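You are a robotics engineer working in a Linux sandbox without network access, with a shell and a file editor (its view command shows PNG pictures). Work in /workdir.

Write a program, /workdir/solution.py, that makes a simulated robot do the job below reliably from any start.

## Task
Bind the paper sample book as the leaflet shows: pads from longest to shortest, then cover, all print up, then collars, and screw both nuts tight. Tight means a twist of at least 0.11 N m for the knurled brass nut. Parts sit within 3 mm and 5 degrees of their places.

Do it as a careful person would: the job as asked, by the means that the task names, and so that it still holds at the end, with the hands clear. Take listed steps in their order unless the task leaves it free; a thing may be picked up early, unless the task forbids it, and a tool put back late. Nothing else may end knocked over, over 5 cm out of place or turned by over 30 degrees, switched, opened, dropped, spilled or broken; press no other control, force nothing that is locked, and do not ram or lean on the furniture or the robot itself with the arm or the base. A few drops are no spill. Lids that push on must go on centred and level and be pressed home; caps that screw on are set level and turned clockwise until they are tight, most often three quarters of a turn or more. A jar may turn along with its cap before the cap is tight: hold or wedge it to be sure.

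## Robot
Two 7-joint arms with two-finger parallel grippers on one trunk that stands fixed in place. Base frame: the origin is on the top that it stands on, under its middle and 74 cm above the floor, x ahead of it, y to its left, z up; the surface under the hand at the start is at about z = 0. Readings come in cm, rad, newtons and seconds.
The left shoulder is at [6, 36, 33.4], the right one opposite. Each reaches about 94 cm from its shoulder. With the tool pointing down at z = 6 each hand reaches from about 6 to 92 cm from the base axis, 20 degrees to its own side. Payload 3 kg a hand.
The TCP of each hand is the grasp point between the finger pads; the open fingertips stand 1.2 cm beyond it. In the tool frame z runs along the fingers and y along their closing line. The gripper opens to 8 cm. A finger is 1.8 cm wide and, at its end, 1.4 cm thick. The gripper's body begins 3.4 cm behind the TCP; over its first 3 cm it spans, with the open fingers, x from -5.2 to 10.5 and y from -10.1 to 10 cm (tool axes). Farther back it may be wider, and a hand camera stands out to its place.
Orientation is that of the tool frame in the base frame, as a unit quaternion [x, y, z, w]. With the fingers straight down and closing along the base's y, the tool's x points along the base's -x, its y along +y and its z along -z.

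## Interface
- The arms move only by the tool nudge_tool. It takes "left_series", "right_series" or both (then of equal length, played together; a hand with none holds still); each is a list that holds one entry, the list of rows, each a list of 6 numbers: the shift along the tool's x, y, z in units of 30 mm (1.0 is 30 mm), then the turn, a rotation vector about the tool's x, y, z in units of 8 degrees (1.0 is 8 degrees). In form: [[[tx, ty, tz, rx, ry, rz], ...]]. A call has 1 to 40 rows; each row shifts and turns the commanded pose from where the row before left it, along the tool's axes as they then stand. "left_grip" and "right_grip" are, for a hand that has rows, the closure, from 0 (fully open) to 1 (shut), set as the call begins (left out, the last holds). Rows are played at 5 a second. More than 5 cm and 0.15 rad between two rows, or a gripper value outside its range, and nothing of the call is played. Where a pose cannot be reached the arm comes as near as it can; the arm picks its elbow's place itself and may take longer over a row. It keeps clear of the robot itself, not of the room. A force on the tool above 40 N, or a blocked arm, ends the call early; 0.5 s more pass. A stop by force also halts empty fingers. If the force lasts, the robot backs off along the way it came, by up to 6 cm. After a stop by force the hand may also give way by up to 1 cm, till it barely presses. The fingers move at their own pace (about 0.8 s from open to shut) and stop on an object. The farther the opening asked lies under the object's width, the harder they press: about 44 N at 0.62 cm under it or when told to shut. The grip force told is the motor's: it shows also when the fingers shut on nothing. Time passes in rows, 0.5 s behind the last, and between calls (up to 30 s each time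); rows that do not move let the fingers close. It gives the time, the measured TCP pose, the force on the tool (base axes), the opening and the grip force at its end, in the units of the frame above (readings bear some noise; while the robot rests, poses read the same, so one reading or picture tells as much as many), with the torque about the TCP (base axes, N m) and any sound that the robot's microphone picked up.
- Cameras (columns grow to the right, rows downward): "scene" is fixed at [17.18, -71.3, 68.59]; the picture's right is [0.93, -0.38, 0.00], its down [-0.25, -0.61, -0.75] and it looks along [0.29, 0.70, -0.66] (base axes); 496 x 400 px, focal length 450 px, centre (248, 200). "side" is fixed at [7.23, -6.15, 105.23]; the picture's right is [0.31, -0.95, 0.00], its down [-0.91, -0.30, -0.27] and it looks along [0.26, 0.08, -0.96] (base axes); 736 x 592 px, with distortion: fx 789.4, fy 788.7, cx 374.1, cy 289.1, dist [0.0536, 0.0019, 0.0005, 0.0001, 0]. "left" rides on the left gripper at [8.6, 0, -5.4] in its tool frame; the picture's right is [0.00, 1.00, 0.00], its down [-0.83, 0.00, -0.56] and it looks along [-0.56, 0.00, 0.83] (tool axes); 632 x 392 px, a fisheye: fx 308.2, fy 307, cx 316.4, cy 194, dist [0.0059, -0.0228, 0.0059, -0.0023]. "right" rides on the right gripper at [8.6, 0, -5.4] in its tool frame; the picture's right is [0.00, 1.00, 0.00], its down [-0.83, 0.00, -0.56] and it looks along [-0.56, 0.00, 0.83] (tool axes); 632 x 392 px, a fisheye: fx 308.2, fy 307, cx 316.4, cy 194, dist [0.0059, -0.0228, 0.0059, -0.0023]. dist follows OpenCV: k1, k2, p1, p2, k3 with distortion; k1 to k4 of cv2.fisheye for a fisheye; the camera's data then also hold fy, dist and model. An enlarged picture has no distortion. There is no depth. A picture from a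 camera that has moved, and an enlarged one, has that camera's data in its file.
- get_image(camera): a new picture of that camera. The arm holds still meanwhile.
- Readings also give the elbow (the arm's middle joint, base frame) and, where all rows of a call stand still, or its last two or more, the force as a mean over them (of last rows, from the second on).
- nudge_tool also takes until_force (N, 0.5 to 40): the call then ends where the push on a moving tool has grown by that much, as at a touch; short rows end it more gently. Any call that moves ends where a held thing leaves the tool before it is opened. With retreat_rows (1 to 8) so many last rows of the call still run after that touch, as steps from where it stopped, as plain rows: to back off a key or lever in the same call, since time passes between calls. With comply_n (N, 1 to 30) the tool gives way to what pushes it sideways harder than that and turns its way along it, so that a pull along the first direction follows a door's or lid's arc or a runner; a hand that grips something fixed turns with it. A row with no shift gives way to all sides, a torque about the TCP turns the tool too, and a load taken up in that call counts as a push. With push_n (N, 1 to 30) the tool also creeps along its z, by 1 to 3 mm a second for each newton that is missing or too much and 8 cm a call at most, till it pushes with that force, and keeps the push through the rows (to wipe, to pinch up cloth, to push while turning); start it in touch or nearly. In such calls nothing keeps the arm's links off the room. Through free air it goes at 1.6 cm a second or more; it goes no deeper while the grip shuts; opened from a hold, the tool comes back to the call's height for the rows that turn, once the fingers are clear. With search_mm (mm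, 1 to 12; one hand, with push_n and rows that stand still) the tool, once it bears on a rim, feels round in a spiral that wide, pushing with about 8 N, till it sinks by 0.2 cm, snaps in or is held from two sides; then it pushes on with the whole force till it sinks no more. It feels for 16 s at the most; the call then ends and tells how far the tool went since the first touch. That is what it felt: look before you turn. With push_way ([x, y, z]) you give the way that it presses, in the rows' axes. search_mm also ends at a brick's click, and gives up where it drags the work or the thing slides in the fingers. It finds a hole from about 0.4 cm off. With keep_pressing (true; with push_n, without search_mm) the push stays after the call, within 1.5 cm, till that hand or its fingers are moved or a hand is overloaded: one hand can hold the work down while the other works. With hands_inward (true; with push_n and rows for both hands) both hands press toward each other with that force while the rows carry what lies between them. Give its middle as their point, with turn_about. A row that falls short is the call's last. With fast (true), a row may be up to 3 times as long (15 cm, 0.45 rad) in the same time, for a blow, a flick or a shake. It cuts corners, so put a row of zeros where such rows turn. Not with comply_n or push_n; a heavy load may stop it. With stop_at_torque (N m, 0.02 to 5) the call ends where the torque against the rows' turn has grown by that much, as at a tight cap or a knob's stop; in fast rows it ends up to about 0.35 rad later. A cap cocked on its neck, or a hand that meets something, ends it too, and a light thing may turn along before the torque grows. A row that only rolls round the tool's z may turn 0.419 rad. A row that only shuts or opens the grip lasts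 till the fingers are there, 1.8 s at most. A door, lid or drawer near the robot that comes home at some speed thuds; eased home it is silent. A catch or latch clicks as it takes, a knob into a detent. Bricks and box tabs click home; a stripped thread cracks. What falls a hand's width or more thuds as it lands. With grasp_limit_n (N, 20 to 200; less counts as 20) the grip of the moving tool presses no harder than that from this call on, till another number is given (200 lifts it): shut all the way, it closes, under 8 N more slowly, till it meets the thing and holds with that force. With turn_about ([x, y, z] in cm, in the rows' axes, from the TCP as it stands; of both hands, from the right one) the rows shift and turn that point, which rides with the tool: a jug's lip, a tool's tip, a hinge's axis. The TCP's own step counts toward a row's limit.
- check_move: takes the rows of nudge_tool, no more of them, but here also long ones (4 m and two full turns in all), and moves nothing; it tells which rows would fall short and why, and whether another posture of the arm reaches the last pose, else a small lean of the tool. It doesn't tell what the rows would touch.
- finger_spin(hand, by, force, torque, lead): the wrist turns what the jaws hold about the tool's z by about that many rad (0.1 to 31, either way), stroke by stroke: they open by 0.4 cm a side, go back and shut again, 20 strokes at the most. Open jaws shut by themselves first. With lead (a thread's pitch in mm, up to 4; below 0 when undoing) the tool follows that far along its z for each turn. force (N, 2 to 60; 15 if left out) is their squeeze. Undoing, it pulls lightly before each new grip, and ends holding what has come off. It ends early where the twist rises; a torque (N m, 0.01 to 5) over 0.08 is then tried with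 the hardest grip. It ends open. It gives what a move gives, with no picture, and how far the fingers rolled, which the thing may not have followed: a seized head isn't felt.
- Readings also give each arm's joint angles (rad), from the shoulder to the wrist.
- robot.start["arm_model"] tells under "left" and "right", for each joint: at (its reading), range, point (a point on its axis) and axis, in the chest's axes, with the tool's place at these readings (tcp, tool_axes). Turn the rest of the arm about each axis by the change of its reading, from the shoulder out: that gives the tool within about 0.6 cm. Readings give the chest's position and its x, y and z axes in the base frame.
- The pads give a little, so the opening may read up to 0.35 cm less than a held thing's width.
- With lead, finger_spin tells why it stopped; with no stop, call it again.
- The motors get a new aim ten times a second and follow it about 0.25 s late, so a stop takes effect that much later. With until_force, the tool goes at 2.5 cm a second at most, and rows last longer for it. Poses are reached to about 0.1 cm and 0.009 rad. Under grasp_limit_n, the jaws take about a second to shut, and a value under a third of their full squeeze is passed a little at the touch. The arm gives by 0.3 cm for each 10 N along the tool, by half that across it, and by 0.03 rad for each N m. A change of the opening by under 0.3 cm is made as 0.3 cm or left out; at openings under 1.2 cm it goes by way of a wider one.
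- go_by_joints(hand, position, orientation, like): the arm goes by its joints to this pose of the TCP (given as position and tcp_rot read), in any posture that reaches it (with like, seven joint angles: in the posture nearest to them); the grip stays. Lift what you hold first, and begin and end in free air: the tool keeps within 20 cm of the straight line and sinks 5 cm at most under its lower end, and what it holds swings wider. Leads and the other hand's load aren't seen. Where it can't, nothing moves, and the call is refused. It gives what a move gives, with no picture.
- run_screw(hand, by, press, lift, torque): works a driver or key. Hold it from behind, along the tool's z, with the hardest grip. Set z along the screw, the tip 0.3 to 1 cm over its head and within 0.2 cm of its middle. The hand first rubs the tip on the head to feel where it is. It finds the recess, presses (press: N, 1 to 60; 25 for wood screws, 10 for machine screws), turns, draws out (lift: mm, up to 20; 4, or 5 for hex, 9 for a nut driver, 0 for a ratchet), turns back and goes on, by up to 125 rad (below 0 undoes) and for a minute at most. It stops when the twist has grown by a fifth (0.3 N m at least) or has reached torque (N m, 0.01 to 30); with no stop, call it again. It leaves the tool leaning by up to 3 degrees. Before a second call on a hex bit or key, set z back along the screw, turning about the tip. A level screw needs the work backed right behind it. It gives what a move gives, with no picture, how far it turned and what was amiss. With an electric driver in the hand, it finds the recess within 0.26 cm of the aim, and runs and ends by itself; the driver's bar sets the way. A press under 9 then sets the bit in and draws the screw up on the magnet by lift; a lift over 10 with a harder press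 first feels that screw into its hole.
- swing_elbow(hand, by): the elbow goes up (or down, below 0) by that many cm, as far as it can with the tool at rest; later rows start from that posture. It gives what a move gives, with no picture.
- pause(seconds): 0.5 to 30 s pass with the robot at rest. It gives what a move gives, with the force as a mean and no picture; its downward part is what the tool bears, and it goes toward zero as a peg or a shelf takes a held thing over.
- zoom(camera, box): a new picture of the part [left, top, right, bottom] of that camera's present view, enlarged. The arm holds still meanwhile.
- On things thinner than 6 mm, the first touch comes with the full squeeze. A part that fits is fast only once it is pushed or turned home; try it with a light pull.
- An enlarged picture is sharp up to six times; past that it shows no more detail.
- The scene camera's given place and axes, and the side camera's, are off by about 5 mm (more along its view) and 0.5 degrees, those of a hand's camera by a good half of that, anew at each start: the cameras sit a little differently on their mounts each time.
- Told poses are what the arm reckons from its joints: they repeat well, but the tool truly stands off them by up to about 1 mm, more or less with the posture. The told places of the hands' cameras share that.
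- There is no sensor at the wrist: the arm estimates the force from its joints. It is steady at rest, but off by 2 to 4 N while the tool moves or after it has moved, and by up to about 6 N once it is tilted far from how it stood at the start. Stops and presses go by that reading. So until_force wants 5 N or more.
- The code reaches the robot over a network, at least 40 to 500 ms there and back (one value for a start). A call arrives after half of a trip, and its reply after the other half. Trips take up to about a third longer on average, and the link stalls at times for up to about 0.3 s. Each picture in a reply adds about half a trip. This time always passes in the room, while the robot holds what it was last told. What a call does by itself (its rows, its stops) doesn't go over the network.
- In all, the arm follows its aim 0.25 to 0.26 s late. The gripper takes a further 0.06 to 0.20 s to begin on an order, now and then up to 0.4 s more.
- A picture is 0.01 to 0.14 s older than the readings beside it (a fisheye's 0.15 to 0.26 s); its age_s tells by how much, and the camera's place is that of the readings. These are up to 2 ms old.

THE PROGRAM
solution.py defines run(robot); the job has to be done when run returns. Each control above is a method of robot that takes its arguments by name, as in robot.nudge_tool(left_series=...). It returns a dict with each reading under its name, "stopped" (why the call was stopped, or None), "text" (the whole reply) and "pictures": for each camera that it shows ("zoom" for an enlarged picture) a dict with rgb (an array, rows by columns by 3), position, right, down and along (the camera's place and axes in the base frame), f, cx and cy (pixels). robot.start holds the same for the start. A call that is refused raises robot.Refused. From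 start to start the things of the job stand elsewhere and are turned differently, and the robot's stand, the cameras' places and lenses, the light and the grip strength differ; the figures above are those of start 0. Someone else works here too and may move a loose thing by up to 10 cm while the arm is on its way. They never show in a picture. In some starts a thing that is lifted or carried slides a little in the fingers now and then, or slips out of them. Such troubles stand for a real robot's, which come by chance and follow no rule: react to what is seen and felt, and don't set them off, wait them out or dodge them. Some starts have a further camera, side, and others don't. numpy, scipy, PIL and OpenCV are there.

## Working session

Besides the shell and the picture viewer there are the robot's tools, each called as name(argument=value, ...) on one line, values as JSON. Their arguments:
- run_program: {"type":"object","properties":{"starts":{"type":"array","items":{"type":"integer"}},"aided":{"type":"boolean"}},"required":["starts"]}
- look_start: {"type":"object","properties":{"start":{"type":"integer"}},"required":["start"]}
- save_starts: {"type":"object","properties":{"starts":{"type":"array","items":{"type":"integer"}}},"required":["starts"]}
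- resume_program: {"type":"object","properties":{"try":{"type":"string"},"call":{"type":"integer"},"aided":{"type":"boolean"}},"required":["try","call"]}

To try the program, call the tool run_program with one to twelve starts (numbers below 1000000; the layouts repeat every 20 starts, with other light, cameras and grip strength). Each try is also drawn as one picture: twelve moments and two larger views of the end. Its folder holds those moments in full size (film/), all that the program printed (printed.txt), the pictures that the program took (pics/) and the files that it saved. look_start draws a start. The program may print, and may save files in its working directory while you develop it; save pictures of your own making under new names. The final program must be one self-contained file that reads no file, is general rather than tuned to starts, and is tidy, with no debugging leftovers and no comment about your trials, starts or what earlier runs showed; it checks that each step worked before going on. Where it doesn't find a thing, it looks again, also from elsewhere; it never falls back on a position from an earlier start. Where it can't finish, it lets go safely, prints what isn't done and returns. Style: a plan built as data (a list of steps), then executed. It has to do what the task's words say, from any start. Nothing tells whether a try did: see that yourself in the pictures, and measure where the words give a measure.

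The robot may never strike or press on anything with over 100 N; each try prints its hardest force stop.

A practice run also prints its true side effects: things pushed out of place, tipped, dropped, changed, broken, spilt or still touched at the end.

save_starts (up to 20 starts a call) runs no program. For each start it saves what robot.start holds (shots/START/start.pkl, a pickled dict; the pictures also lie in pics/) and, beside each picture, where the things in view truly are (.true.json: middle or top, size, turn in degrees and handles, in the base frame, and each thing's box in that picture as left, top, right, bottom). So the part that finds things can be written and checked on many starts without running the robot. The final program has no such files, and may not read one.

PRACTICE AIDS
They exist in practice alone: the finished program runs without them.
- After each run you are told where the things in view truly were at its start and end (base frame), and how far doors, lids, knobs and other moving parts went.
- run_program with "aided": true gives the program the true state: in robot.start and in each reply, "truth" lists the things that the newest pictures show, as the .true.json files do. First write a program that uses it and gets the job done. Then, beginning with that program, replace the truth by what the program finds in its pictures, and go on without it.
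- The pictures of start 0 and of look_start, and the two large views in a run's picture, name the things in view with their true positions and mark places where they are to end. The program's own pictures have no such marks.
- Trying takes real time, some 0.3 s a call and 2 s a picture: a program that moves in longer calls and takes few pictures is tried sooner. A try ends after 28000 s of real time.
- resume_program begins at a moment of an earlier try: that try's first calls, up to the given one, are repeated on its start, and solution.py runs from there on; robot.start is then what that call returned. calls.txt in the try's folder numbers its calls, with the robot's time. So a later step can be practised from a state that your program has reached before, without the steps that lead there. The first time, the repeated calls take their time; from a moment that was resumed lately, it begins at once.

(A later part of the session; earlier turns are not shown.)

View /workdir/runs/061_start243/pics/895_zoom.png

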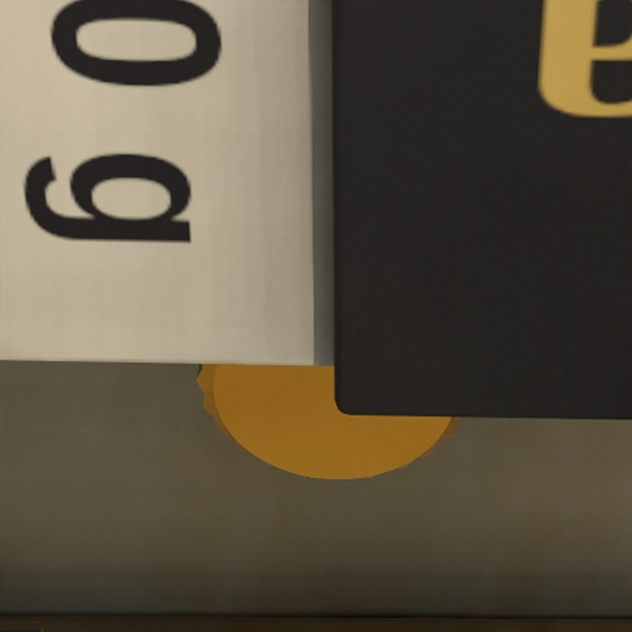

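```bash
cd /workdir && cat src/g_job.py
```

```text
# ---------------------------------------------------------------------------------- handling

Grasp = namedtuple("Grasp", "cost hold width opening")
Grasp.__doc__ = "A way to take a thing: its pose in the tool, its width there, and the fingers' opening on the way in."

GRIP_FORCE = 32
STEEP = 40
FAR_RIGHT = -20
HANDOVER = Pose((40, 0, 26), turn(Z, 90) @ turn(Y, 90))
PITCHES = (0, 10, 20, 30, 40, 50, -10, -25)
FINGER_ROOM = ((0.45, 0.0), (0.2, 0.5), (0.05, 1.5))  # room to spare, and what it adds to a grasp's cost


def sheet_grasps(thing, offsets, facings):
    """Across the sheet at these offsets from its middle, the camera toward its holes (180) or away (0)."""
    depths = ((1.8 * thing.half[2], 0), (thing.half[2], 0.3), (0.1, 0.7), (-0.8 * thing.half[2], 1.3))
    best_view = np.clip(4 * (thing.mouth[0] - 4), 0, 18)
    for offset, facing, pitch, (depth, shallowness), opening in itertools.product(
            offsets, facings, PITCHES, depths, (7.0, 6.3)):
        R = pointing_down(facing, pitch)
        ahead = turn(Z, facing) @ -X
        p = offset * X - 0.9 * np.sin(np.radians(pitch)) * ahead + (finger_drop(pitch) - depth - thing.half[2]) * Z
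        cost = abs(offset - 0.4) / 3 + abs(pitch - best_view) / 40
        cost += shallowness * (1 + abs(pitch) / 80) + (7 - opening) / 2
        yield Grasp(cost, Pose(p, R).inverse, SHEET_WIDTH, opening)


def upright_grasps(part):
    """From straight above, so that the grooves in the fingers centre the collar or nut."""
    heights = (0.18, 0.35) if part.shape is COLLAR else (0.4, 0.65, 0.95)
    for yaw, height, play in itertools.product(range(-190, 41, 10), heights, (1.0, 0.55)):
        tool = Pose(part.pose.p + (FINGER_REACH + height - part.half[2]) * Z, pointing_down(yaw))
        cost = abs(yaw) / 200 + 2 * (height - heights[0]) + (1 - play)
        yield Grasp(cost, tool.inverse @ level(part.pose.p, 0), 2 * part.half[0], 2 * part.half[0] + play)


def shifting_grasps(part):
    """All ways to pinch a collar or nut. Best are those from which the hand, by pitching, can stand it up."""
    for yaw, pitch in itertools.product(heading(part.pose.R[:, 2]) + np.arange(0, 360, 15), PITCHES):
        R = pointing_down(yaw, pitch).T @ part.pose.R
        sides = [part.shape.contacts(side * R[1]) @ R.T for side in (1, -1)]
        width, askew = np.ptp(np.vstack(sides)[:, 1]), 45 - abs(angle_between(R[:, 2], Y) % 90 - 45)
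        cost = part.unrest(pointing_down(0, righting_pitch(part, R)) @ R) / 12 + askew / 15 + abs(pitch) / 100
        for x, z in itertools.product(np.linspace(-0.75, 0.75, 7), np.linspace(0.45, 1.45, 5)):
            inside = min(np.minimum(FINGER_HALF_WIDTH - np.abs(points[:, 0] + x), FINGER_REACH - points[:, 2] - z).max()
                         for points in sides)
            for play in (1.0, 0.55) if inside > 0.28 else ():
                off_centre = x ** 2 + (z - 0.4) ** 2
                yield Grasp(cost + 2 * off_centre + (1 - play), Pose((x, 0, z), R), width, width + play)


def righting_pitch(part, R):
    """The pitch at which to set down a collar or nut that has these axes in the tool."""
    return min(range(-25, 51, 5), key=lambda pitch: part.unrest(pointing_down(0, pitch) @ R) + abs(pitch) / 10)


class Handler(Bench):
    """Picking things up and putting them down."""

    def touches_down(self, thing, grasp, tool):
        """Whether the open fingers all but stand on the surface that a sheet lies on."""
        return not thing.is_round and not self.has_room(tool.shifted(-0.2 * Z), grasp.opening, thing, padding=0)

    def fits(self, thing, grasp, tool, padding):
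        """Whether the hand has room for a grasp, and closes on nothing but the thing even if it comes a little low."""
        if not self.has_room(tool, grasp.opening, thing, padding):
            return False
        slack = 0.0 if thing.is_round or self.touches_down(thing, grasp, tool) else 0.1
        return self.has_room(tool.shifted(-slack * Z), grasp.width - 0.3, thing, padding=0)

    def choose_grasp(self, hand, thing, grasps, destinations):
        """The best grasp with room for the hand, from which it can also get to one of the destinations."""
        def reachable(tool):
            key = tuple(np.round(np.r_[tool.p[:2] / 1.5, rotvec(tool.R) * 8]))
            if key not in known:
                known[key] = self.can_reach(hand, tool)
            return known[key]

        known, options = {}, []
        for grasp in grasps:
            tool = thing.pose @ grasp.hold.inverse
            cost = grasp.cost + hand.strain(tool) + sum(sameness(tool, tried) for tried in thing.tried_grasps)
            options += [(cost + tightness, grasp, tool, padding) for padding, tightness in FINGER_ROOM]
        for _, grasp, tool, padding in sorted(options, key=lambda option: option[0]):
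            if self.fits(thing, grasp, tool, padding) and reachable(tool):
                if any(reachable(goal) for goal in itertools.islice(destinations(thing, grasp.hold), 4)):
                    return grasp
        return None

    def pick_up(self, hand, thing, grasps, destinations):
        """Take the thing by the best of the grasps; False if none of them will do."""
        for _ in range(4):
            grasp = self.choose_grasp(hand, thing, grasps, destinations)
            if grasp is None:
                break
            if not hand.calibrated:
                self.calibrate(hand)
            self.travel(hand, (thing.pose @ grasp.hold.inverse).shifted(APPROACH * Z), opening=grasp.opening)
            self.last_look(hand, thing)
            tool = thing.pose @ grasp.hold.inverse
            thing.tried_grasps.append(tool)
            if self.fits(thing, grasp, tool.shifted(0.04 * Z), padding=0) and hand.reaches(tool):
                self.take(hand, thing, grasp, tool)
                self.lift(hand)
                return True
        return False

    def take(self, hand, thing, grasp, tool):
        """Go down and close. For a sheet that lies flat on something, the fingers first feel for that surface."""
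        further = 0.4 * self.touches_down(thing, grasp, tool)
        hand.settle(tool.shifted(1.6 * Z), tolerance=0.1)
        meant = hand.aim.shifted(-1.6 * Z)
        short = hand.feel(meant.shifted(-further * Z))
        if short > 0.35 + further:
            raise Setback(f"the fingers landed on something beside the {thing.name}")
        if short or further:
            hand.move(hand.aim.shifted((0.04 if further else 0.12) * Z) if short else meant)
        self.grip(hand, thing, grasp)

    @staticmethod
    def grip(hand, thing, grasp):
        hand.close(GRIP_FORCE)
        if not -0.45 < hand.opening - grasp.width < 0.2:
            hand.open(grasp.opening)
            raise Setback(f"the fingers did not close on the {thing.name}")
        hand.load, hand.hold = thing, grasp.hold

    def lift(self, hand):
        """Raise the load clear of the posts. A sheet that may hang on them is levelled first, or it would jam."""
        thing, rise = hand.load, APPROACH
        mouth = thing.pose @ thing.mouth
        if self.at_posts(thing, thing.pose):
            rise = max(TIP_HEIGHT + 1 - mouth[2], 1.5)
            if not thing.is_round and mouth[2] > thing.pose.p[2] and thing.pose.tilt < STEEP:
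                hand.move(hand.aim.turned(aligning(thing.pose.R[:, 2], Z), mouth), step=0.3)
        hand.move(hand.aim.shifted(rise * Z), step=0.8)

    def last_look(self, hand, thing):
        """Just above the thing, make sure that it is still there and take its exact place."""
        if thing.is_round:
            view = hand.look(thing.pose.p + box_corners((1.5, 1.5, 1)))
            match = identify([view], thing.shape, [thing.pose], (0.5, 0.5) + (FIXED,) * 4, play=0.8, good=0.65)
        else:
            view = hand.look()
            match = self.refine(thing, [view], [thing.pose], play=1.2)
            self.refit_boards([view], thing.pose.p)
        if match.score < 0.45:
            raise Setback(f"the {thing.name} is no longer where it was")
        thing.pose = match.pose

    def check_load(self, hand):
        """Measure how the load sits in the fingers; it may have slid or pivoted. Gives the picture."""
        thing, tool = hand.load, hand.pose
        held = tool @ hand.hold
        if thing.is_round:
            view = hand.look(held.p + box_corners((1, 1, 1)))
        else:
            front = thing.grid[(hand.hold @ thing.grid)[:, 0] > -1.5]
            view = hand.look(held @ front)
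        pivot = tool @ (0, 0, 0.8)
        poses = [held.turned(turn(tool.R[:, 1], angle), pivot).shifted(-sag * Z)
                 for sag in (0, 0.4, 0.8) for angle in (0, -4, 4, -9, 9, -15, 15, -24, 24)]
        freedom = (0.4, 0.1, 0.4, FIXED, 6, FIXED) if thing.is_round else (0.5, 0.1, 0.4, 1, 6, 1)
        match = identify([view], thing.shape, poses, freedom, play=1.2, good=0.65, axes=tool.R)
        if match.score < 0.4:
            raise Setback(f"the {thing.name} sits askew in the fingers")
        hand.hold = tool.inverse @ match.pose
        return view

    def resting_places(self, thing, hold):
        """Tool poses at which a thing, held like this, can be left lying tidily; the nearest first."""
        return self.open_spots(thing, hold) if thing.is_round else self.vacant_slots(thing, hold)

    def open_spots(self, part, hold):
        """On the emptied pad boards, a tipped part lying lengthwise so that the hand can pitch freely over it."""
        pitch = righting_pitch(part, hold.R)
        turns = [pointing_down(yaw, pitch) for yaw in sorted(range(-180, 180, 15), key=abs)]
        turns = [R for R in turns if part.unrest(R @ hold.R) < TOPPLING_LEAN or abs((R @ hold.R)[1, 2]) < 0.14]
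        solid = np.vstack([HAND_BODY, *finger_parts(3.2), hold @ part.shape.rings[:, :3]])
        spots = [board.pose @ (x, y, BOARD_TOP / 2) for board in self.pad_boards for x in (-3, 3) for y in (-7.3, 7.3)]
        for spot in sorted(spots, key=lambda spot: np.linalg.norm(spot - part.pose.p)):
            if all(self.has_room(Pose(spot + 2 * Z, pointing_down(0, extreme)), 3.0, part) for extreme in (-25, 50)):
                for R in turns[:2]:
                    tool = Pose(spot - R @ hold.p, R).at_height(spot[2] + 0.12 - (solid @ R[2]).min())
                    if self.has_room(tool, 3.2, part):
                        yield tool

    def vacant_slots(self, thing, hold):
        """On the rails of the pad boards or, failing that, on the stack behind the posts."""
        blocks = self.blocks(thing)
        slots = [level(board.pose @ (x, 0, 0), board.pose.yaw + swing).at_height(thing.height)
                 for board in self.pad_boards for x in MIDDLE_SLOTS for swing in (90, -90)
                 if abs(wrap(board.pose.yaw + swing - self.book.yaw)) < 90]
        slots.sort(key=lambda slot: np.linalg.norm(slot.p - thing.pose.p))
        slots = [slot @ Pose(along * X) for along in (0, 1.2, -1.2) for slot in slots]
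        for slot in (*slots, self.book @ thing.seat.shifted(-2.2 * X)):
            vacant = surface_heights(blocks, slot @ (1.05 * thing.grid)).max() < slot.p[2]
            if vacant and self.has_room((slot @ hold.inverse).shifted(0.2 * Z), 7.0, thing, padding=0.1):
                yield slot @ hold.inverse

    def put_down(self, hand):
        """Leave the load at a tidy place or, failing that, on whatever is under it."""
        thing = hand.load
        places = itertools.islice(self.resting_places(thing, hand.hold), 16)
        tool = next((tool for tool in places if self.can_reach(hand, tool)), None)
        if tool:
            self.travel(hand, tool.shifted(APPROACH * Z))
            hand.move(tool.shifted(1.2 * Z), step=0.8)
        hand.feel(tool.shifted(0.05 * Z) if tool else hand.aim.at_height(FINGER_REACH))
        left_at = hand.pose @ hand.hold
        thing.pose = Pose(left_at.p) if thing.is_round else left_at
        hand.open(hand.opening + 1.4)
        hand.move(hand.aim.shifted(APPROACH * Z), step=0.8)

    def carry_aside(self, hand, thing, grasps):
        if not self.pick_up(hand, thing, grasps, self.resting_places):
            return False
        self.check_load(hand)
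        self.put_down(hand)
        return True

    def ways_out(self, thing, grasps):
        """Shifts for a thing that is hemmed in; first those that leave it unpropped, with room for most grasps."""
        def merit(shift):
            way = thing.pose @ thing.grid + 0.12 * Z + np.linspace(0, 1, 9)[:, None, None] * shift
            clearance = np.minimum(distances(blocks, way, padding=-0.25).min(axis=1), 0)
            there, propped = thing.pose.shifted(shift), 0.0
            if not thing.is_round:
                there = level(there.p, there.yaw).at_height(self.ground_under(thing, there) + thing.half[2])
                propped = np.ptp(surface_heights(blocks, there @ (0.95 * thing.grid)))
            room = sum(self.fits(thing, grasp, there @ grasp.hold.inverse, 0.3) for grasp in sample)
            gain = np.sqrt(room) + (-0.05 if room else 0.02) * np.linalg.norm(shift)
            return gain - propped + 20 * (clearance.min() - clearance[0])

        blocks, sample = self.blocks(thing), grasps[::len(grasps) // 100 | 1]
        if thing.is_round:
            shifts = itertools.product((2, 3.5, 5, 7), range(0, 360, 30))
        else:
            shifts = itertools.product((1, 2, 3, 4.5, 6, 8, 10, 13), thing.pose.yaw + np.arange(0, 360, 90))
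        return sorted((distance * turn(Z, angle) @ X for distance, angle in shifts), key=merit, reverse=True)

    def pushing_poses(self, thing, shift):
        """Where the shut fingers can stand behind a thing, as low as they can follow it through the shift."""
        way, points = unit(shift), thing.pose @ thing.grid
        points = points[np.abs((points - thing.pose.p) @ np.cross(way, Z)) < 0.7]
        rear = points[points @ way < (points @ way).min() + 0.3]
        for pitch, (swing, gap) in itertools.product((0, 25, -15), ((0, 1.6), (180, 1.6), (90, 2.2), (-90, 2.2))):
            behind = Pose(rear.mean(axis=0) - gap * way, pointing_down(heading(way) + swing, pitch))
            for dip in np.arange(1.6, 0.15, -0.07):
                start = behind.at_height(rear[:, 2].max() - dip + finger_drop(pitch))
                stroke = [start.shifted(t * (shift + 0.7 * way)) for t in np.linspace(0, 1, 8)]
                if all(self.has_room(tool, 0.3, thing, padding=0.1) for tool in stroke):
                    if self.has_room(start.shifted(APPROACH * Z), 0.3):
                        yield start, stroke[-1]
                    break

    def push_clear(self, hand, thing, grasps):
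        """Slide a thing to where there is more room; False if this hand cannot get behind it."""
        for shift in self.ways_out(thing, grasps):
            for start, end in self.pushing_poses(thing, shift):
                if self.can_reach(hand, start) and self.can_reach(hand, end):
                    self.travel(hand, start.shifted(APPROACH * Z), opening=0.3)
< truncated lines 263-403 >
...        hand.feel(hand.aim.shifted(-(0.4 + depth) * Z), step=0.08)
            self.check_load(hand)
            if self.load_height() < -0.6 * depth:
                return
            hand.move(hand.aim.shifted((1 + depth) * Z), step=0.4)
        raise Setback(f"the {thing.name} will not go onto the posts")

    def pass_shoulder(self):
        """A hole's rim catches where the thread meets the shank, so ease the load past it with a slight sway."""
        hand, thing = self.left, self.left.load
        for _ in range(4):
            drop = self.load_height() + THREAD_LENGTH + 0.3
            rows = np.arange(1, 33)
            hand.play([hand.aim.shifted(0.13 * np.sin(row * np.pi / 4) * self.book.R[:, 0] - drop * row / 32 * Z)
                       for row in rows])
            self.check_load(hand)
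            if self.load_height() < -THREAD_LENGTH - 0.15:
                return
            hand.settle(self.over_seat(thing, hand.hold, -ENTRY_DEPTH), hand.hold @ thing.mouth)
        raise Setback(f"the {thing.name} sticks on the posts")

    def slide_on(self):
        """Thread the sheet or collar that the left hand holds, let go of it at its seat and see that it lies there."""
        hand, thing = self.left, self.left.load
        self.enter(ENTRY_DEPTH)
        self.pass_shoulder()
        release = hand.aim.at_height(self.release_pose(thing, hand.hold).p[2])
        if hand.feel(release, step=0.25, force=8) > 0.6:
            raise Setback(f"the {thing.name} does not slide down the posts")
        self.let_go_and_check()

    def let_go_and_check(self):
        hand, thing = self.left, self.left.load
        hand.open(2 * thing.half[1] + (0.8 if thing.is_round else 1.6))
        thing.pose = self.book @ thing.seat
        raised = hand.aim.shifted(APPROACH * Z)
        hand.move(raised, raised, step=0.8)
        if thing.is_round:
            view = hand.look(thing.pose.p + box_corners((1.5, 1.5, 1)))
            match = identify([view], thing.shape, [thing.pose], (0.1, 0.1, 0.5, 1, 1, FIXED), play=0.8, good=0.6)
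        else:
            match = self.refine(thing, [hand.look()], [thing.pose], play=0.8)
        thing.pose = match.pose
        if match.score < 0.4 or not self.confirm_seated(thing):
            raise Setback(f"the {thing.name} did not settle in its place")

    def confirm_seated(self, thing):
        off = self.book.inverse @ thing.pose @ thing.mouth - thing.seat @ thing.mouth
        level_enough = (thing.lean(thing.pose.R) < 12 if thing.is_round else
                        thing.pose.tilt < 4.5 and abs(wrap(thing.pose.yaw - self.book.yaw)) < 5)
        thing.bound = bool(np.hypot(*off[:2]) < 0.5 and abs(off[2]) < 0.25 and level_enough)
        self.set_book(self.book)
        return thing.bound

    def add_sheet(self, index):
        thing = self.sheets[index]
        all_along = np.linspace(1 - thing.half[0], thing.half[0] - 1, 2 * int(thing.half[0]) - 1)
        for _ in range(6):
            self.survey()
            self.find_sheet(thing)
            if not thing.face_down and self.confirm_seated(thing):
                return
            grasps = list(sheet_grasps(thing, (0, 0.7, -0.7, 1.4, -1.4), [180]))
            if not self.pick_up(self.left, thing, grasps, self.seat_places):
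                self.rearrange(thing, list(sheet_grasps(thing, all_along, [180, 0])))
            elif thing.face_down:
                self.turn_over()
            else:
                self.slide_on()
                return
        raise Setback(f"the {thing.name} cannot be taken the right way round")

    def fetch(self, part):
        """Get a collar or nut upright into the left hand. False if it turns out to be in its place already."""
        for _ in range(4):
            self.survey()
            self.find_small_part(part)
            if self.confirm_seated(part):
                return False
            if part.lean(part.pose.R) < 8:
                part.pose = Pose(part.pose.p)
                if self.pick_up(self.left, part, list(upright_grasps(part)), self.seat_places):
                    return True
            if all([self.confirm_place(other) for other in self.neighbours(part)]):
                self.rearrange(part, list(shifting_grasps(part)))
        raise Setback(f"the {part.name} cannot be stood upright")

    def add_collar(self, index):
        if self.fetch(self.collars[index]):
            self.slide_on()

    def add_nut(self, index):
        if self.fetch(self.nuts[index]):
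            self.enter(NUT_SLIP_ON + 0.05)
            self.let_go_and_check()

    def astride_book(self):
        """The right hand's pose with a finger on either side of the book's far end, well away from the nuts."""
        height = self.book.p[2] - TIP_HEIGHT + MAT_TOP + 0.25 + finger_drop(-25)
        return Pose(self.book @ (-17.6 * X), pointing_down(self.book.yaw, -25)).at_height(height)

    def way_to_book(self):
        """Where the right hand's way down to the book begins, and its way back ends."""
        return self.in_aisle(self.astride_book(), 22).shifted(-4 * Y)

    def book_is_steadied(self):
        return self.book is not None and np.linalg.norm(self.right.aim.p - self.astride_book().p) < 1.5

    def steady_book(self):
        """Set the right hand astride the book, so that it cannot turn along with a nut."""
        hand = self.right
        if self.book_is_steadied():
            return
        self.survey()
        self.stand_over(self.left, self.book.p, (2, 0, 4), self.book.yaw - 90)
        hand.go_by_joints(self.way_to_book(), ELBOW_IN)
        self.travel(hand, self.astride_book().shifted(5 * Z), opening=FULL_OPENING)
        self.locate_posts(self.left)
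        hand.settle(self.astride_book().shifted(2.5 * Z), tolerance=0.15)
        if hand.feel(hand.aim.shifted(-2.5 * Z)) > 0.3:
            raise Setback("the right hand landed on the book")

    def clamp_book(self):
        self.right.close(20)
        if abs(self.right.opening - SHEET_WIDTH) > 0.4:
            raise Setback("the right hand has no hold of the book")

    def slide_book(self, offset):
        """Slide the book lengthwise to this offset from its place, if that place is cramped for the left arm."""
        self.book_place = self.book_place or self.book
        if np.linalg.norm(self.book_place.p[:2] - self.left.shoulder) > CRAMPED:
            return
        self.steady_book()
        self.stand_over(self.left, self.book_place.p, (2, 0, 4), self.book.yaw - 90)
        self.clamp_book()
        shift = (offset + (self.book.inverse @ self.book_place.p)[0]) * self.book.R[:, 0]
        short = self.right.feel(self.right.aim.shifted(shift), step=0.3, force=15)
        self.set_book(self.book.shifted(shift - short * unit(shift)))
        self.right.open(FULL_OPENING)
        self.hover_over_nut(0, STROKE)
        self.locate_posts(self.left)
        if short > 3:
            raise Setback("the book does not slide")

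    def clear_hands(self):
        self.clear_hand(self.left)
        if self.book_is_steadied():
            self.right.open(FULL_OPENING)
            self.right.move(self.right.aim.shifted(5 * Z), step=0.8)
            self.travel(self.right, self.way_to_book())
        self.clear_hand(self.right)

    def around_nut(self, index, yaw):
        """The left hand's pose for turning a nut; within the stroke its fingers miss the other one."""
        middle = self.book @ self.collars[index].seat.p + (COLLAR.half[2] + NUT.half[2]) * Z
        return Pose(middle + 0.85 * Z, pointing_down(self.book.yaw - 90 + yaw))

    def hover_over_nut(self, index, yaw):
        self.travel(self.left, self.around_nut(index, yaw).shifted(APPROACH * Z), opening=NUT_CLEAR)

    def gap_under_nut(self, index):
        """Look at a nut from two sides; gives how far it is off its collar, below 0 once it squeezes the pads."""
        hand, nut, views = self.left, self.nuts[index], []
        for yaw in (-STROKE, STROKE):
            self.hover_over_nut(index, yaw)
            self.locate_posts(hand)
            views.append(hand.look(nut.pose.p + box_corners((1.5, 1.5, 1))))
        match = identify(views, NUT, [nut.pose], (0.3, 0.3, 0.4, 2, 2, FIXED), play=0.8, good=0.7)
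        if match.score < 0.5:
            raise Setback("the nut is not to be seen on its post")
        nut.seat = nut.seat.at_height(match.pose.p[2] - self.book.p[2])
        return (nut.seat @ nut.mouth - self.collars[index].seat.p)[2] - COLLAR.half[2]

    def reach_for_nut(self, index):
        hand = self.left
        self.hover_over_nut(index, STROKE)
        self.locate_posts(hand)
        tool = self.around_nut(index, STROKE)
        hand.settle(tool.shifted(2.2 * Z))
        if hand.feel(hand.aim.shifted(-2.2 * Z), step=0.25) > 0.3:
            raise Setback("the fingers landed on a nut")

    def leave_nut(self):
        self.left.move(self.left.aim.at_height(TIP_HEIGHT + APPROACH + 0.7), step=1.2)

    def run_nut_down(self, index):
        """Spin a nut down onto its collar, with a grip so light that it slips once the nut is snug."""
        hand, nut = self.left, self.nuts[index]
        advance = THREAD_PITCH * 2 * STROKE / 360
        self.steady_book()
        for _ in range(4):
            gap = self.gap_under_nut(index)
            if gap < 0.06:
                return
            self.reach_for_nut(index)
            for _ in range(round((gap + STACK_GIVE) / advance)):
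                hand.roll(2 * STROKE, NUT_LIGHT_GRIP)
                hand.roll(-2 * STROKE, NUT_CLEAR)
                nut.seat = nut.seat.shifted(-advance * Z)
            self.leave_nut()
        raise Setback("the nut does not go down")

    def knurl_angle(self, index):
        """How the ridges stand on the nut between the fingers."""
        nut = self.nuts[index]
        view = self.left.look(nut.pose.p + box_corners((1.2, 1.2, 1)))
        match = identify([view], NUT, [nut.pose], (0.3, 0.3, 0.1, FIXED, FIXED, FIXED), play=0.6, good=0.6)
        if match.score < 0.45:
            raise Setback("the nut is not to be seen between the fingers")
        return ridge_angle(view, match.pose.p)

    def depth_of_press(self):
        """How much lower the left hand has to aim for its fingertips to press on the cover with the force wanted."""
        hand, depth = self.left, 0.0
        while hand.read("force")[2] < self.press_force - 2 and depth < 0.7:
            step = (self.press_force - hand.read("force")[2]) / STIFFEST
            hand.screw([(step, 0)] * 3, NUT_CLEAR)
            depth += step
        hand.screw([(-depth, 0)], NUT_CLEAR)
        return depth

    def pressed_stroke(self, depth, degrees):
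        """Turn the nut with the fingertips pressing on the cover, which takes load and friction off it; then go back.

        Gives the twist that the nut stood at the end, off the cover: the torque that goes as the fingers open.
        """
        hand = self.left
        pressing = [(lower, 0) for lower in np.linspace(0, depth, 4)]
        turning = [(depth, angle) for angle in np.linspace(0, degrees, 6)]
        try:
            hand.screw([*pressing, *turning, turning[-1], (-0.1, degrees)], SHUT, NUT_GRIP_FORCE)
        except Setback:
            self.press_force *= 0.8
            raise
        twisting = hand.read("moment")[2]
        hand.open(NUT_CLEAR)
        twist = twisting - hand.read("moment")[2]
        hand.screw([(0, -degrees / 2), (0, -degrees), (0.1, -degrees)], NUT_CLEAR)
        return twist

    def clamp_book_and_reach(self, index):
        """Hold the book with the right hand, and stand the left fingertips on the cover, either side of a nut."""
        hand, cover = self.left, self.sheets[-1]
        self.steady_book()
        self.travel(hand, self.around_nut(index, STROKE).shifted(8.5 * Z), opening=NUT_CLEAR)
        hand.go_by_joints(hand.aim, ELBOW_UP)
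        self.clamp_book()
        self.reach_for_nut(index)
        touching = hand.aim.at_height(cover.pose.p[2] + cover.half[2] + FINGER_REACH)
        if not 0 < hand.feel(touching.shifted(-0.6 * Z)) < 0.9:
            raise Setback("the fingertips did not land on the cover")

    def tighten_nut(self, index):
        """Turn a nut until its ridges have stood still through two strokes or more, and under the twist asked for."""
        self.clamp_book_and_reach(index)
        depth, angle, twists = self.depth_of_press(), self.knurl_angle(index), []
        for degrees in SHORT_STROKES * 12:
            twists.append(self.pressed_stroke(depth, degrees))
            before, angle = angle, self.knurl_angle(index)
            if abs(wrap(RIDGES * (angle - before))) / RIDGES > 1.5:
                twists.clear()
            if len(twists) >= 2 and max(twists) >= TIGHT + TWIST_MARGIN:
                print(f"The {POST_NAMES[index]} nut turns no further under a twist of {max(twists):.2f} N m.")
                self.leave_nut()
                self.right.open(FULL_OPENING)
                return
        raise Setback("the nut does not come tight")

    def withdraw(self):
        self.clear_hands()
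        self.park(self.right)
        self.park(self.left)

    def carry_out(self, step):
        for attempt in range(ATTEMPTS):
            try:
                if attempt:
                    self.clear_hands()
                step.action(self, *step.arguments)
                return True
            except (Setback, ValueError, cv2.error) as setback:
                print(f"{step.title}: {setback}")
        return False


# -------------------------------------------------------------------------------------- plan

Step = namedtuple("Step", "title action arguments")

ATTEMPTS = 8
SHEET_NAMES = [name for name, _, _ in PADS] + ["cover"]
POST_NAMES = ["first", "second"]
PLAN = [
    Step("find the parts", Binder.get_bearings, ()),
    *[Step(f"put on the {name}", Binder.add_sheet, (i,)) for i, name in enumerate(SHEET_NAMES)],
    *[Step(f"put on the {name} collar", Binder.add_collar, (i,)) for i, name in enumerate(POST_NAMES)],
    *[Step(f"put on the {name} nut", Binder.add_nut, (i,)) for i, name in enumerate(POST_NAMES)],
    *[Step(f"run the {name} nut down", Binder.run_nut_down, (i,)) for i, name in enumerate(POST_NAMES)],
    Step("make room for the left arm", Binder.slide_book, (-6,)),
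    *[Step(f"tighten the {name} nut", Binder.tighten_nut, (i,)) for i, name in enumerate(POST_NAMES)],
    *[Step(f"retighten the {name} nut", Binder.tighten_nut, (i,)) for i, name in enumerate(POST_NAMES)],
    Step("leave the book at its place", Binder.slide_book, (0,)),
    Step("take the hands away", Binder.withdraw, ()),
]


def run(robot):
    binder = Binder(robot)
    for index, step in enumerate(PLAN):
        if not binder.carry_out(step):
            undone = PLAN[index:-1] if binder.carry_out(PLAN[-1]) else PLAN[index:]
            print("Not done:", "; ".join(step.title for step in undone))
            return
    print("The book is bound and both nuts are tight.")
```

```bash
cd /workdir && cat src/c_things.py; grep -n "np.median\|\.mean(\|np.mean" src/[a-g]*.py
```

```text
# ------------------------------------------------------------------------------------ things
# Sheets have x toward their holes and z out of their print; collars and nuts have z up.
# The book's frame lies midway between the tips of its posts, with x toward that end.

SHEET_WIDTH = 5.6
HOLE_RADIUS = 0.3
HOLE_INSET = 1.2
POST_OFFSETS = (1.8, -1.8)
POST_LENGTH = 6.8
THREAD_LENGTH = 1.25
THREAD_PITCH = 0.08
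NUT_SLIP_ON = 0.5
RIDGES = 24
BOARD_TOP = 0.8
RAIL_TOP = 1.6
MAT_TOP = 0.3
TIP_HEIGHT = 7.5
LEAFLET_SLOPE = 63
TOPPLING_LEAN = 35

PADS = [("purple pad", 19.6, (118, 64, 140)), ("blue pad", 18.2, (33, 73, 137)),
        ("green pad", 16.8, (47, 140, 52)), ("yellow pad", 15.4, (235, 205, 30)),
        ("orange pad", 14.0, (185, 88, 14)), ("red pad", 12.6, (168, 34, 23)),
        ("pink pad", 11.2, (235, 160, 162)), ("white pad", 9.8, (195, 186, 156))]
BLACK, WHITE, GREEN = (58, 53, 42), (195, 186, 160), (42, 67, 45)
WOOD, BRASS, STEEL = (165, 132, 86), (195, 142, 42), (165, 152, 122)
PALETTE = [colour for _, _, colour in PADS] + [BLACK, GREEN, WOOD]

COLLAR = Turned([(-0.4, 0.75), (0.4, 0.75)], bore=0.29, bore_top=0.4)
NUT = Turned([(-0.72, 0.65), (-0.52, 0.65), (-0.42, 0.9), (0.62, 0.9), (0.72, 0.8)], bore=0.275, bore_top=0.3)
MIDDLE_SLOTS = (-4.3, 4.3)
COVER_SLOT = 8.5
PAD_BOARD = Slab(33, 22, BOARD_TOP, ribs=[(0, y, 16.5, 0.4, RAIL_TOP - BOARD_TOP) for y in (-3.2, 3.2)])
COVER_RAILS = [(COVER_SLOT + x, 0, 0.4, 3.5, RAIL_TOP - BOARD_TOP) for x in (-1.6, 1.6)]
COVER_BOARD = Slab(27, 7.5, BOARD_TOP, ribs=COVER_RAILS + [(x, 0, 0.2, 0.2, 0.5) for x in (-11.0, -7.2, -3.4, 0.4)])

Block = namedtuple("Block", "pose half radius")
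Block.__doc__ = "An obstacle: a box with rounded corners that reaches down from its top without end."


def post_tip(length):
    return Turned([(-length, 0.245), (-0.1, 0.245), (0.0, 0.15)])


class Thing:
    """Something on the table. `seat` is its place in the book's frame, and it is `bound` once it sits there."""

    def __init__(self, name, shape, colour, height):
        self.name, self.shape, self.colour, self.height = name, shape, colour, height
        self.half = shape.half
        self.pose = self.seat = None
        self.bound = self.face_down = False
        self.tried_grasps, self.mirages = [], []

    @property
    def is_round(self):
        return isinstance(self.shape, Turned)

    @property
    def mouth(self):
        """Where a post enters from below; for a sheet, the point midway between its holes."""
        return np.array([0 if self.is_round else self.half[0] - HOLE_INSET, 0, -self.half[2]])

    @property
    def corners(self):
        return box_corners(self.half)

    @cached_property
    def grid(self):
        """Points all over its top and its underside."""
        return np.array(list(itertools.product(*[np.linspace(-h, h, int(2.8 * h) + 2) for h in self.half])))

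    def forget_place(self):
        self.mirages.append(self.pose.p)
        self.pose = None

    def doubt(self, pose):
        """Grows with each time that it was sought at this place in vain."""
        return 0.15 * sum(np.linalg.norm(pose.p - p) < self.half[1] + 0.3 for p in self.mirages)

    def lean(self, R):
        """Degrees by which a collar or nut with these axes is off upright."""
        tilt = angle_between(R[:, 2], Z)
        return min(tilt, 180 - tilt) if self.shape is COLLAR else tilt

    def unrest(self, R):
        """Least if a collar or nut with these axes would come to stand when let go, next least if it lies flat."""
        return min(self.lean(R), TOPPLING_LEAN + abs(self.lean(R) - 90))

    def depth(self, R):
        """How far it reaches below its middle with these axes."""
        if self.is_round:
            return self.half[2] * abs(R[2, 2]) + self.half[0] * np.hypot(*R[:2, 2])
        return self.half @ np.abs(R[2])

    def blocks(self):
        if self.is_round:
            R = self.pose.R
            along = self.half[0] * abs(R[2, 2]) + self.half[2] * np.hypot(*R[:2, 2])
            half = np.array([along, self.half[0], self.depth(R)])
            return [Block(level(self.pose.p, heading(R[:, 2])), half, half[:2].min() * abs(R[2, 2]) ** 8)]
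        boxes = [((0, 0, 0), self.half), *self.shape.ribs]
        return [Block(self.pose @ Pose(middle), half, 0.0) for middle, half in boxes]


def sheet(name, length, thickness, colour):
    holes = [(length / 2 - HOLE_INSET, y) for y in POST_OFFSETS]
    return Thing(name, Slab(length, SHEET_WIDTH, thickness, holes), colour, RAIL_TOP + thickness / 2)


def distances(blocks, points, padding=0.0):
    """How far each point is from the table and the blocks, these widened by the padding; 2 cm at most."""
    nearest = np.minimum(points[..., 2], 2.0)
    flat = points.reshape(-1, 3)
    middle, spread = (flat.max(axis=0) + flat.min(axis=0)) / 2, np.ptp(flat, axis=0) / 2
    for pose, half, radius in blocks:
        gaps = (middle - pose.p) @ pose.R
        if (np.r_[np.abs(gaps[:2]), gaps[2]] - spread @ np.abs(pose.R) - half > 2 + padding).any():
            continue
        local = (points - pose.p) @ pose.R
        beyond = np.abs(local[..., :2]) - half[:2] + radius
        beside = np.linalg.norm(np.maximum(beyond, 0), axis=-1) + np.minimum(beyond.max(axis=-1), 0) - radius - padding
        above = local[..., 2] - half[2]
        outside = np.hypot(np.maximum(beside, 0), np.maximum(above, 0))
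        nearest = np.minimum(nearest, outside + np.minimum(np.maximum(beside, above), 0))
    return nearest


def surface_heights(blocks, places):
    """The height of the topmost surface at each of the places."""
    heights = np.zeros(len(places))
    for pose, half, _ in blocks:
        top, normal = pose @ (half[2] * Z), pose.R[:, 2]
        spots = places + np.outer((top - places) @ normal / normal[2], Z)
        inside = (np.abs((spots - top) @ pose.R[:, :2]) < half[:2]).all(axis=1)
        heights = np.maximum(heights, spots[:, 2] * inside)
    return heights


src/d_vision.py:77:        grey = image.mean(axis=2, keepdims=True)
src/d_vision.py:87:        return max(0.012, 2.5 * np.median(strength[strength > 0]))
src/d_vision.py:152:    major = directions @ directions.mean(axis=0) > 0
src/d_vision.py:191:            confirmed.append(0.5 * close.mean() + 0.5 * min(close[group].mean() for group in two_directions(normals)))
src/d_vision.py:197:        score = float(np.mean(confirmed))
src/d_vision.py:230:    image = np.log(view.sample(view.rgb, view.project(zone)).mean(axis=2) + 20)
src/d_vision.py:232:    return np.median(np.abs(fine - coarse), axis=1).max() > 0.018
src/d_vision.py:240:    edges = np.gradient(np.log(side.mean(axis=(0, 2)) + 20)) ** 2 * np.hanning(len(angles))
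src/g_job.py:248:            behind = Pose(rear.mean(axis=0) - gap * way, pointing_down(heading(way) + swing, pitch))
```

```bash
cd /workdir && sed -n 255,345p src/g_job.py; grep -n "def sameness" -A6 src/*.py; sed -n 70,92p src/d_vision.py; sed -n 145,200p src/d_vision.py; cat t96.py | head -40
```

```text
                    break

    def push_clear(self, hand, thing, grasps):
        """Slide a thing to where there is more room; False if this hand cannot get behind it."""
        for shift in self.ways_out(thing, grasps):
            for start, end in self.pushing_poses(thing, shift):
                if self.can_reach(hand, start) and self.can_reach(hand, end):
                    self.travel(hand, start.shifted(APPROACH * Z), opening=0.3)
                    short = hand.feel(start)
                    if short > 0.4:
                        raise Setback(f"the fingers cannot get down behind the {thing.name}")
                    short = hand.feel(end.at_height(hand.aim.p[2] + 0.15 * bool(short)), step=0.3, force=12)
                    thing.pose = thing.pose.shifted(shift - short * unit(shift))
                    hand.move(hand.aim.shifted(APPROACH * Z - 0.5 * unit(shift)), step=0.8)
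                    return True
        return False

    def turn_over(self):
        """Pass the left hand's sheet to the right hand, which takes it from its other side and lays it down."""
        left, right, thing = self.left, self.right, self.left.load
        self.check_load(left)
        held_at = left.hold.inverse.p[0]
        beside = Pose((held_at - np.copysign(2.8, held_at), 0, FINGER_REACH - thing.half[2] - 0.15), pointing_down(0))
        grasp = Grasp(0, beside.inverse, SHEET_WIDTH, 7.0)
        waiting = (overturned(HANDOVER) @ beside).turned(turn(Y, 180), HANDOVER.p).shifted(-8 * Y)
        self.travel(left, HANDOVER @ left.hold.inverse)
        self.travel(right, waiting, opening=grasp.opening)
        left.swing(Y, 90, HANDOVER.p)
        right.swing(Y, -90, HANDOVER.p)
        right.move(right.aim.shifted(8.1 * Y), step=0.8)
        self.grip(right, thing, grasp)
        left.open(grasp.opening)
        left.move(left.aim.shifted(8 * Y), step=1.5)
        left.swing(Y, -90, HANDOVER.p)
        right.swing(Y, 90, HANDOVER.p)
        self.park(left)
        self.put_down(right)

    def rearrange(self, thing, grasps):
        """Move a thing that lies awkwardly to where the left hand can take it as it needs to."""
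        hands = [(self.left, self.right), (self.right, self.left)]
        if thing.pose.p[1] < FAR_RIGHT:
            hands.reverse()
        for means, (hand, other) in itertools.product((self.carry_aside, self.push_clear), hands):
            self.park(other)
            if means(hand, thing, grasps):
                return
        raise Setback(f"neither hand can get at the {thing.name}")

    def clear_hand(self, hand):
        """Raise the hand out of the way, and put down whatever it holds."""
        if not hand.load and hand.read("gripper_force") > 5:
            hand.move(hand.aim.shifted(0.2 * Z), opening=min(1.3 * hand.opening, FULL_OPENING))
        hand.rise(14, 11, 8)
        if hand.load:
            self.put_down(hand)


# ----------------------------------------------------------------------------------- binding

SIGHTING_OFFSETS = ((2.4, 0), (3.4, 0), (4.5, 0), (5.5, 0), (0, 6.8), (0, -6.8), (-2.5, 6.8), (-2.5, -6.8))
ENTRY_DEPTH = 0.9
STROKE = 50
SHORT_STROKES = (35, 40)  # by turns, so that an advance by whole ridges cannot pass for none twice running
NUT_CLEAR, NUT_LIGHT_GRIP, SHUT = 2.3, 1.5, 0.0
NUT_GRIP_FORCE, PRESS_FORCE = 30, 24
STIFFEST = 85  # N per cm; how much the arm gives depends on its posture
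CRAMPED = 33  # nearer to its shoulder than this, the left arm is folded too tightly to press gently
TIGHT, TWIST_MARGIN = 0.11, 0.03
STACK_GIVE = 0.08
ELBOW_IN = (-0.5, -0.7, 1.15, 2.75, 1.35, 1.0, -1.85)  # keeps the right wrist bent on its way down to the book
ELBOW_UP = (0.9, -0.3, 0, 2.9, 0, 0.5, 1.7)  # the posture in which the left arm gives most when it presses on the book


class Binder(Handler):
    """The steps of the job. Each begins with a fresh look, so that it can be repeated after a setback."""

    def __init__(self, robot):
        super().__init__(robot)
        self.press_force, self.book_place = PRESS_FORCE, None

    def get_bearings(self):
        for hand in (self.right, self.left):
            if self.book is None and hand.aim.p[2] < 32:
                hand.move(hand.aim.at_height(33))
        self.survey()
        self.calibrate(self.left)
        self.survey()
        self.sweep_for(self.collars + self.nuts, self.cover_board.pose.p, stretches=3)

    def over_seat(self, thing, hold, height):
src/e_hands.py:39:def sameness(a, b):
src/e_hands.py-40-    """1 for two tool poses that are alike; falls off as they have the fingers and the wrist in other places."""
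src/e_hands.py-41-    marks = np.array([(0, 2, 1), (0, -2, 1), (0, 0, -2)])
src/e_hands.py-42-    return max(np.exp(-np.square(a @ marks - b @ (marks * (1, side, 1))).sum(axis=1).max() / 2) for side in (1, -1))
src/e_hands.py-43-
src/e_hands.py-44-
src/e_hands.py-45-class Link:
        view.free = self.sample(self.free, pixels)
        return view

    @cached_property
    def edge_field(self):
        """Squared colour gradient, as a vector at twice its angle so that the sign drops out."""
        image = cv2.GaussianBlur(np.log(self.rgb.astype(np.float32) + 20), (0, 0), 0.9)
        grey = image.mean(axis=2, keepdims=True)
        image = grey + 1.6 * (image - grey)
        gx, gy = (cv2.Sobel(image, cv2.CV_32F, *d, scale=1 / 8) for d in ((1, 0), (0, 1)))
        field = np.dstack([(gx * gx - gy * gy).sum(axis=2), 2 * (gx * gy).sum(axis=2)])
        return field * cv2.erode(self.free, np.ones((7, 7), np.uint8))[..., None]

    @cached_property
    def faint(self):
        """The gradient of an edge that is just worth noticing."""
        strength = np.sqrt(np.linalg.norm(self.edge_field, axis=2))
        return max(0.012, 2.5 * np.median(strength[strength > 0]))

    @cached_property
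    def soft_field(self):
        """The edge field with all clear edges made alike, and a little blurred."""
        field = self.edge_field / (np.linalg.norm(self.edge_field, axis=2, keepdims=True) + self.faint ** 2)
def doubled(normals):
    return np.column_stack([normals[:, 0] ** 2 - normals[:, 1] ** 2, 2 * normals[:, 0] * normals[:, 1]])


def two_directions(normals):
    """Split edge points into those that run along the outline's main direction and the others."""
    directions = doubled(normals)
    major = directions @ directions.mean(axis=0) > 0
    return [major, ~major] if 0 < major.sum() < len(major) else [major | True] * 2


def tint(rgb):
    """Two axes of hue that hardly change with the light and, counting for little, the brightness."""
    rgb = np.asarray(rgb, np.float32)
    brightness = rgb.max(axis=-1, keepdims=True) + 30
    hue = rgb @ np.array([[0.71, -0.71, 0], [0.41, 0.41, -0.82]], np.float32).T / brightness
    return np.concatenate([hue, 0.2 * np.log(brightness)], axis=-1)


def likeness(tints, colour):
    return np.exp(-0.5 * ((tints - tint(colour)) ** 2).sum(axis=-1) / 0.1 ** 2)


def fit(views, shape, pose, freedom, reach, axes=np.eye(3)):
    """Move the shape onto the edges in the views.

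    freedom: the expected error of the given pose along (cm) and about (degrees) the axes.
    reach: how far (cm) to look for edges at first. The score is the share of edges confirmed.
    """
    stiffness = 1 / np.r_[freedom[:3], np.radians(freedom[3:])] ** 2
    scales = [view.scale_at(pose.p) for view in views]
    moved, score = np.zeros(6), 0.0
    for width in np.repeat(np.geomspace(max(reach, 0.07), 0.07, 4), 3):
        normal, gradient, confirmed = np.diag(stiffness), -stiffness * moved, []
        for view, scale in zip(views, scales):
            points, pixels, normals = view.drawn(shape, pose)
            if len(points) < 12:
                continue
            span = max(width * scale, 2.5)
            offsets, clarity = view.nearest_edges(pixels, normals, span)
            motions = [a for a in axes.T] + [np.cross(a, points - pose.p) for a in axes.T]
            J = np.column_stack([((view.project(points + 1e-3 * m) - pixels) * normals).sum(axis=1) * 1e3
                                 for m in motions])
            weights = clarity / (1 + (2.5 * offsets / span) ** 2) / (0.5 * span) ** 2
            normal, gradient = normal + J.T @ (weights[:, None] * J), gradient + J.T @ (weights * offsets)
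            close = clarity * np.exp(-0.5 * (offsets / max(0.035 * scale, 1.0)) ** 2)
            confirmed.append(0.5 * close.mean() + 0.5 * min(close[group].mean() for group in two_directions(normals)))
        if not confirmed:
            return Match(pose, 0.0)
        step = np.linalg.solve(normal, gradient)
        moved += step
        pose = Pose(pose.p + axes @ step[:3], Rotation.from_rotvec(axes @ step[3:]).as_matrix() @ pose.R)
        score = float(np.mean(confirmed))
    return Match(pose, score)


import numpy as np, importlib.util, os
os.makedirs('/tmp/t96',exist_ok=True); os.chdir('/tmp/t96')
spec=importlib.util.spec_from_file_location('s','/workdir/solution.py'); S=importlib.util.module_from_spec(spec); spec.loader.exec_module(S)
class H:
    def __init__(s,k,gap): s.k,s.d,s.gap=k,0,gap; s.n=0
    def read(s,n): return [0,0,max(0,s.d-s.gap)*s.k]
    def screw(s,way,o,f=200): s.d+=way[-1][0]; s.n+=1
    def open(s,o): pass
for k in (33,46,60,70,85,100):
    for gap in (0,0.1):
        b=object.__new__(S.Binder); b.press_force=28; b.left=H(k,gap); d=b.depth_of_press(); print(k,gap,round(d,2),round((d-gap)*k,1),b.left.n,round(b.left.d,3)); b.pressed_stroke(d,35)
import pickle,glob
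p=sorted(glob.glob('/workdir/shots/*/start.pkl'))[0]
class R: start=pickle.load(open(p,'rb'))
b=S.Binder(R()); print(b.press_force)
c=b.collars[0]; c.pose=S.Pose((30,0,1))
b.examine=lambda part: S.Match(S.Pose((30.1,0,1)),0.9); print(b.confirm_place(c), c.pose.p)
b.examine=lambda part: S.Match(S.Pose((30.1,0,1)),0.2); print(b.confirm_place(c), c.pose, c.mirages)
```

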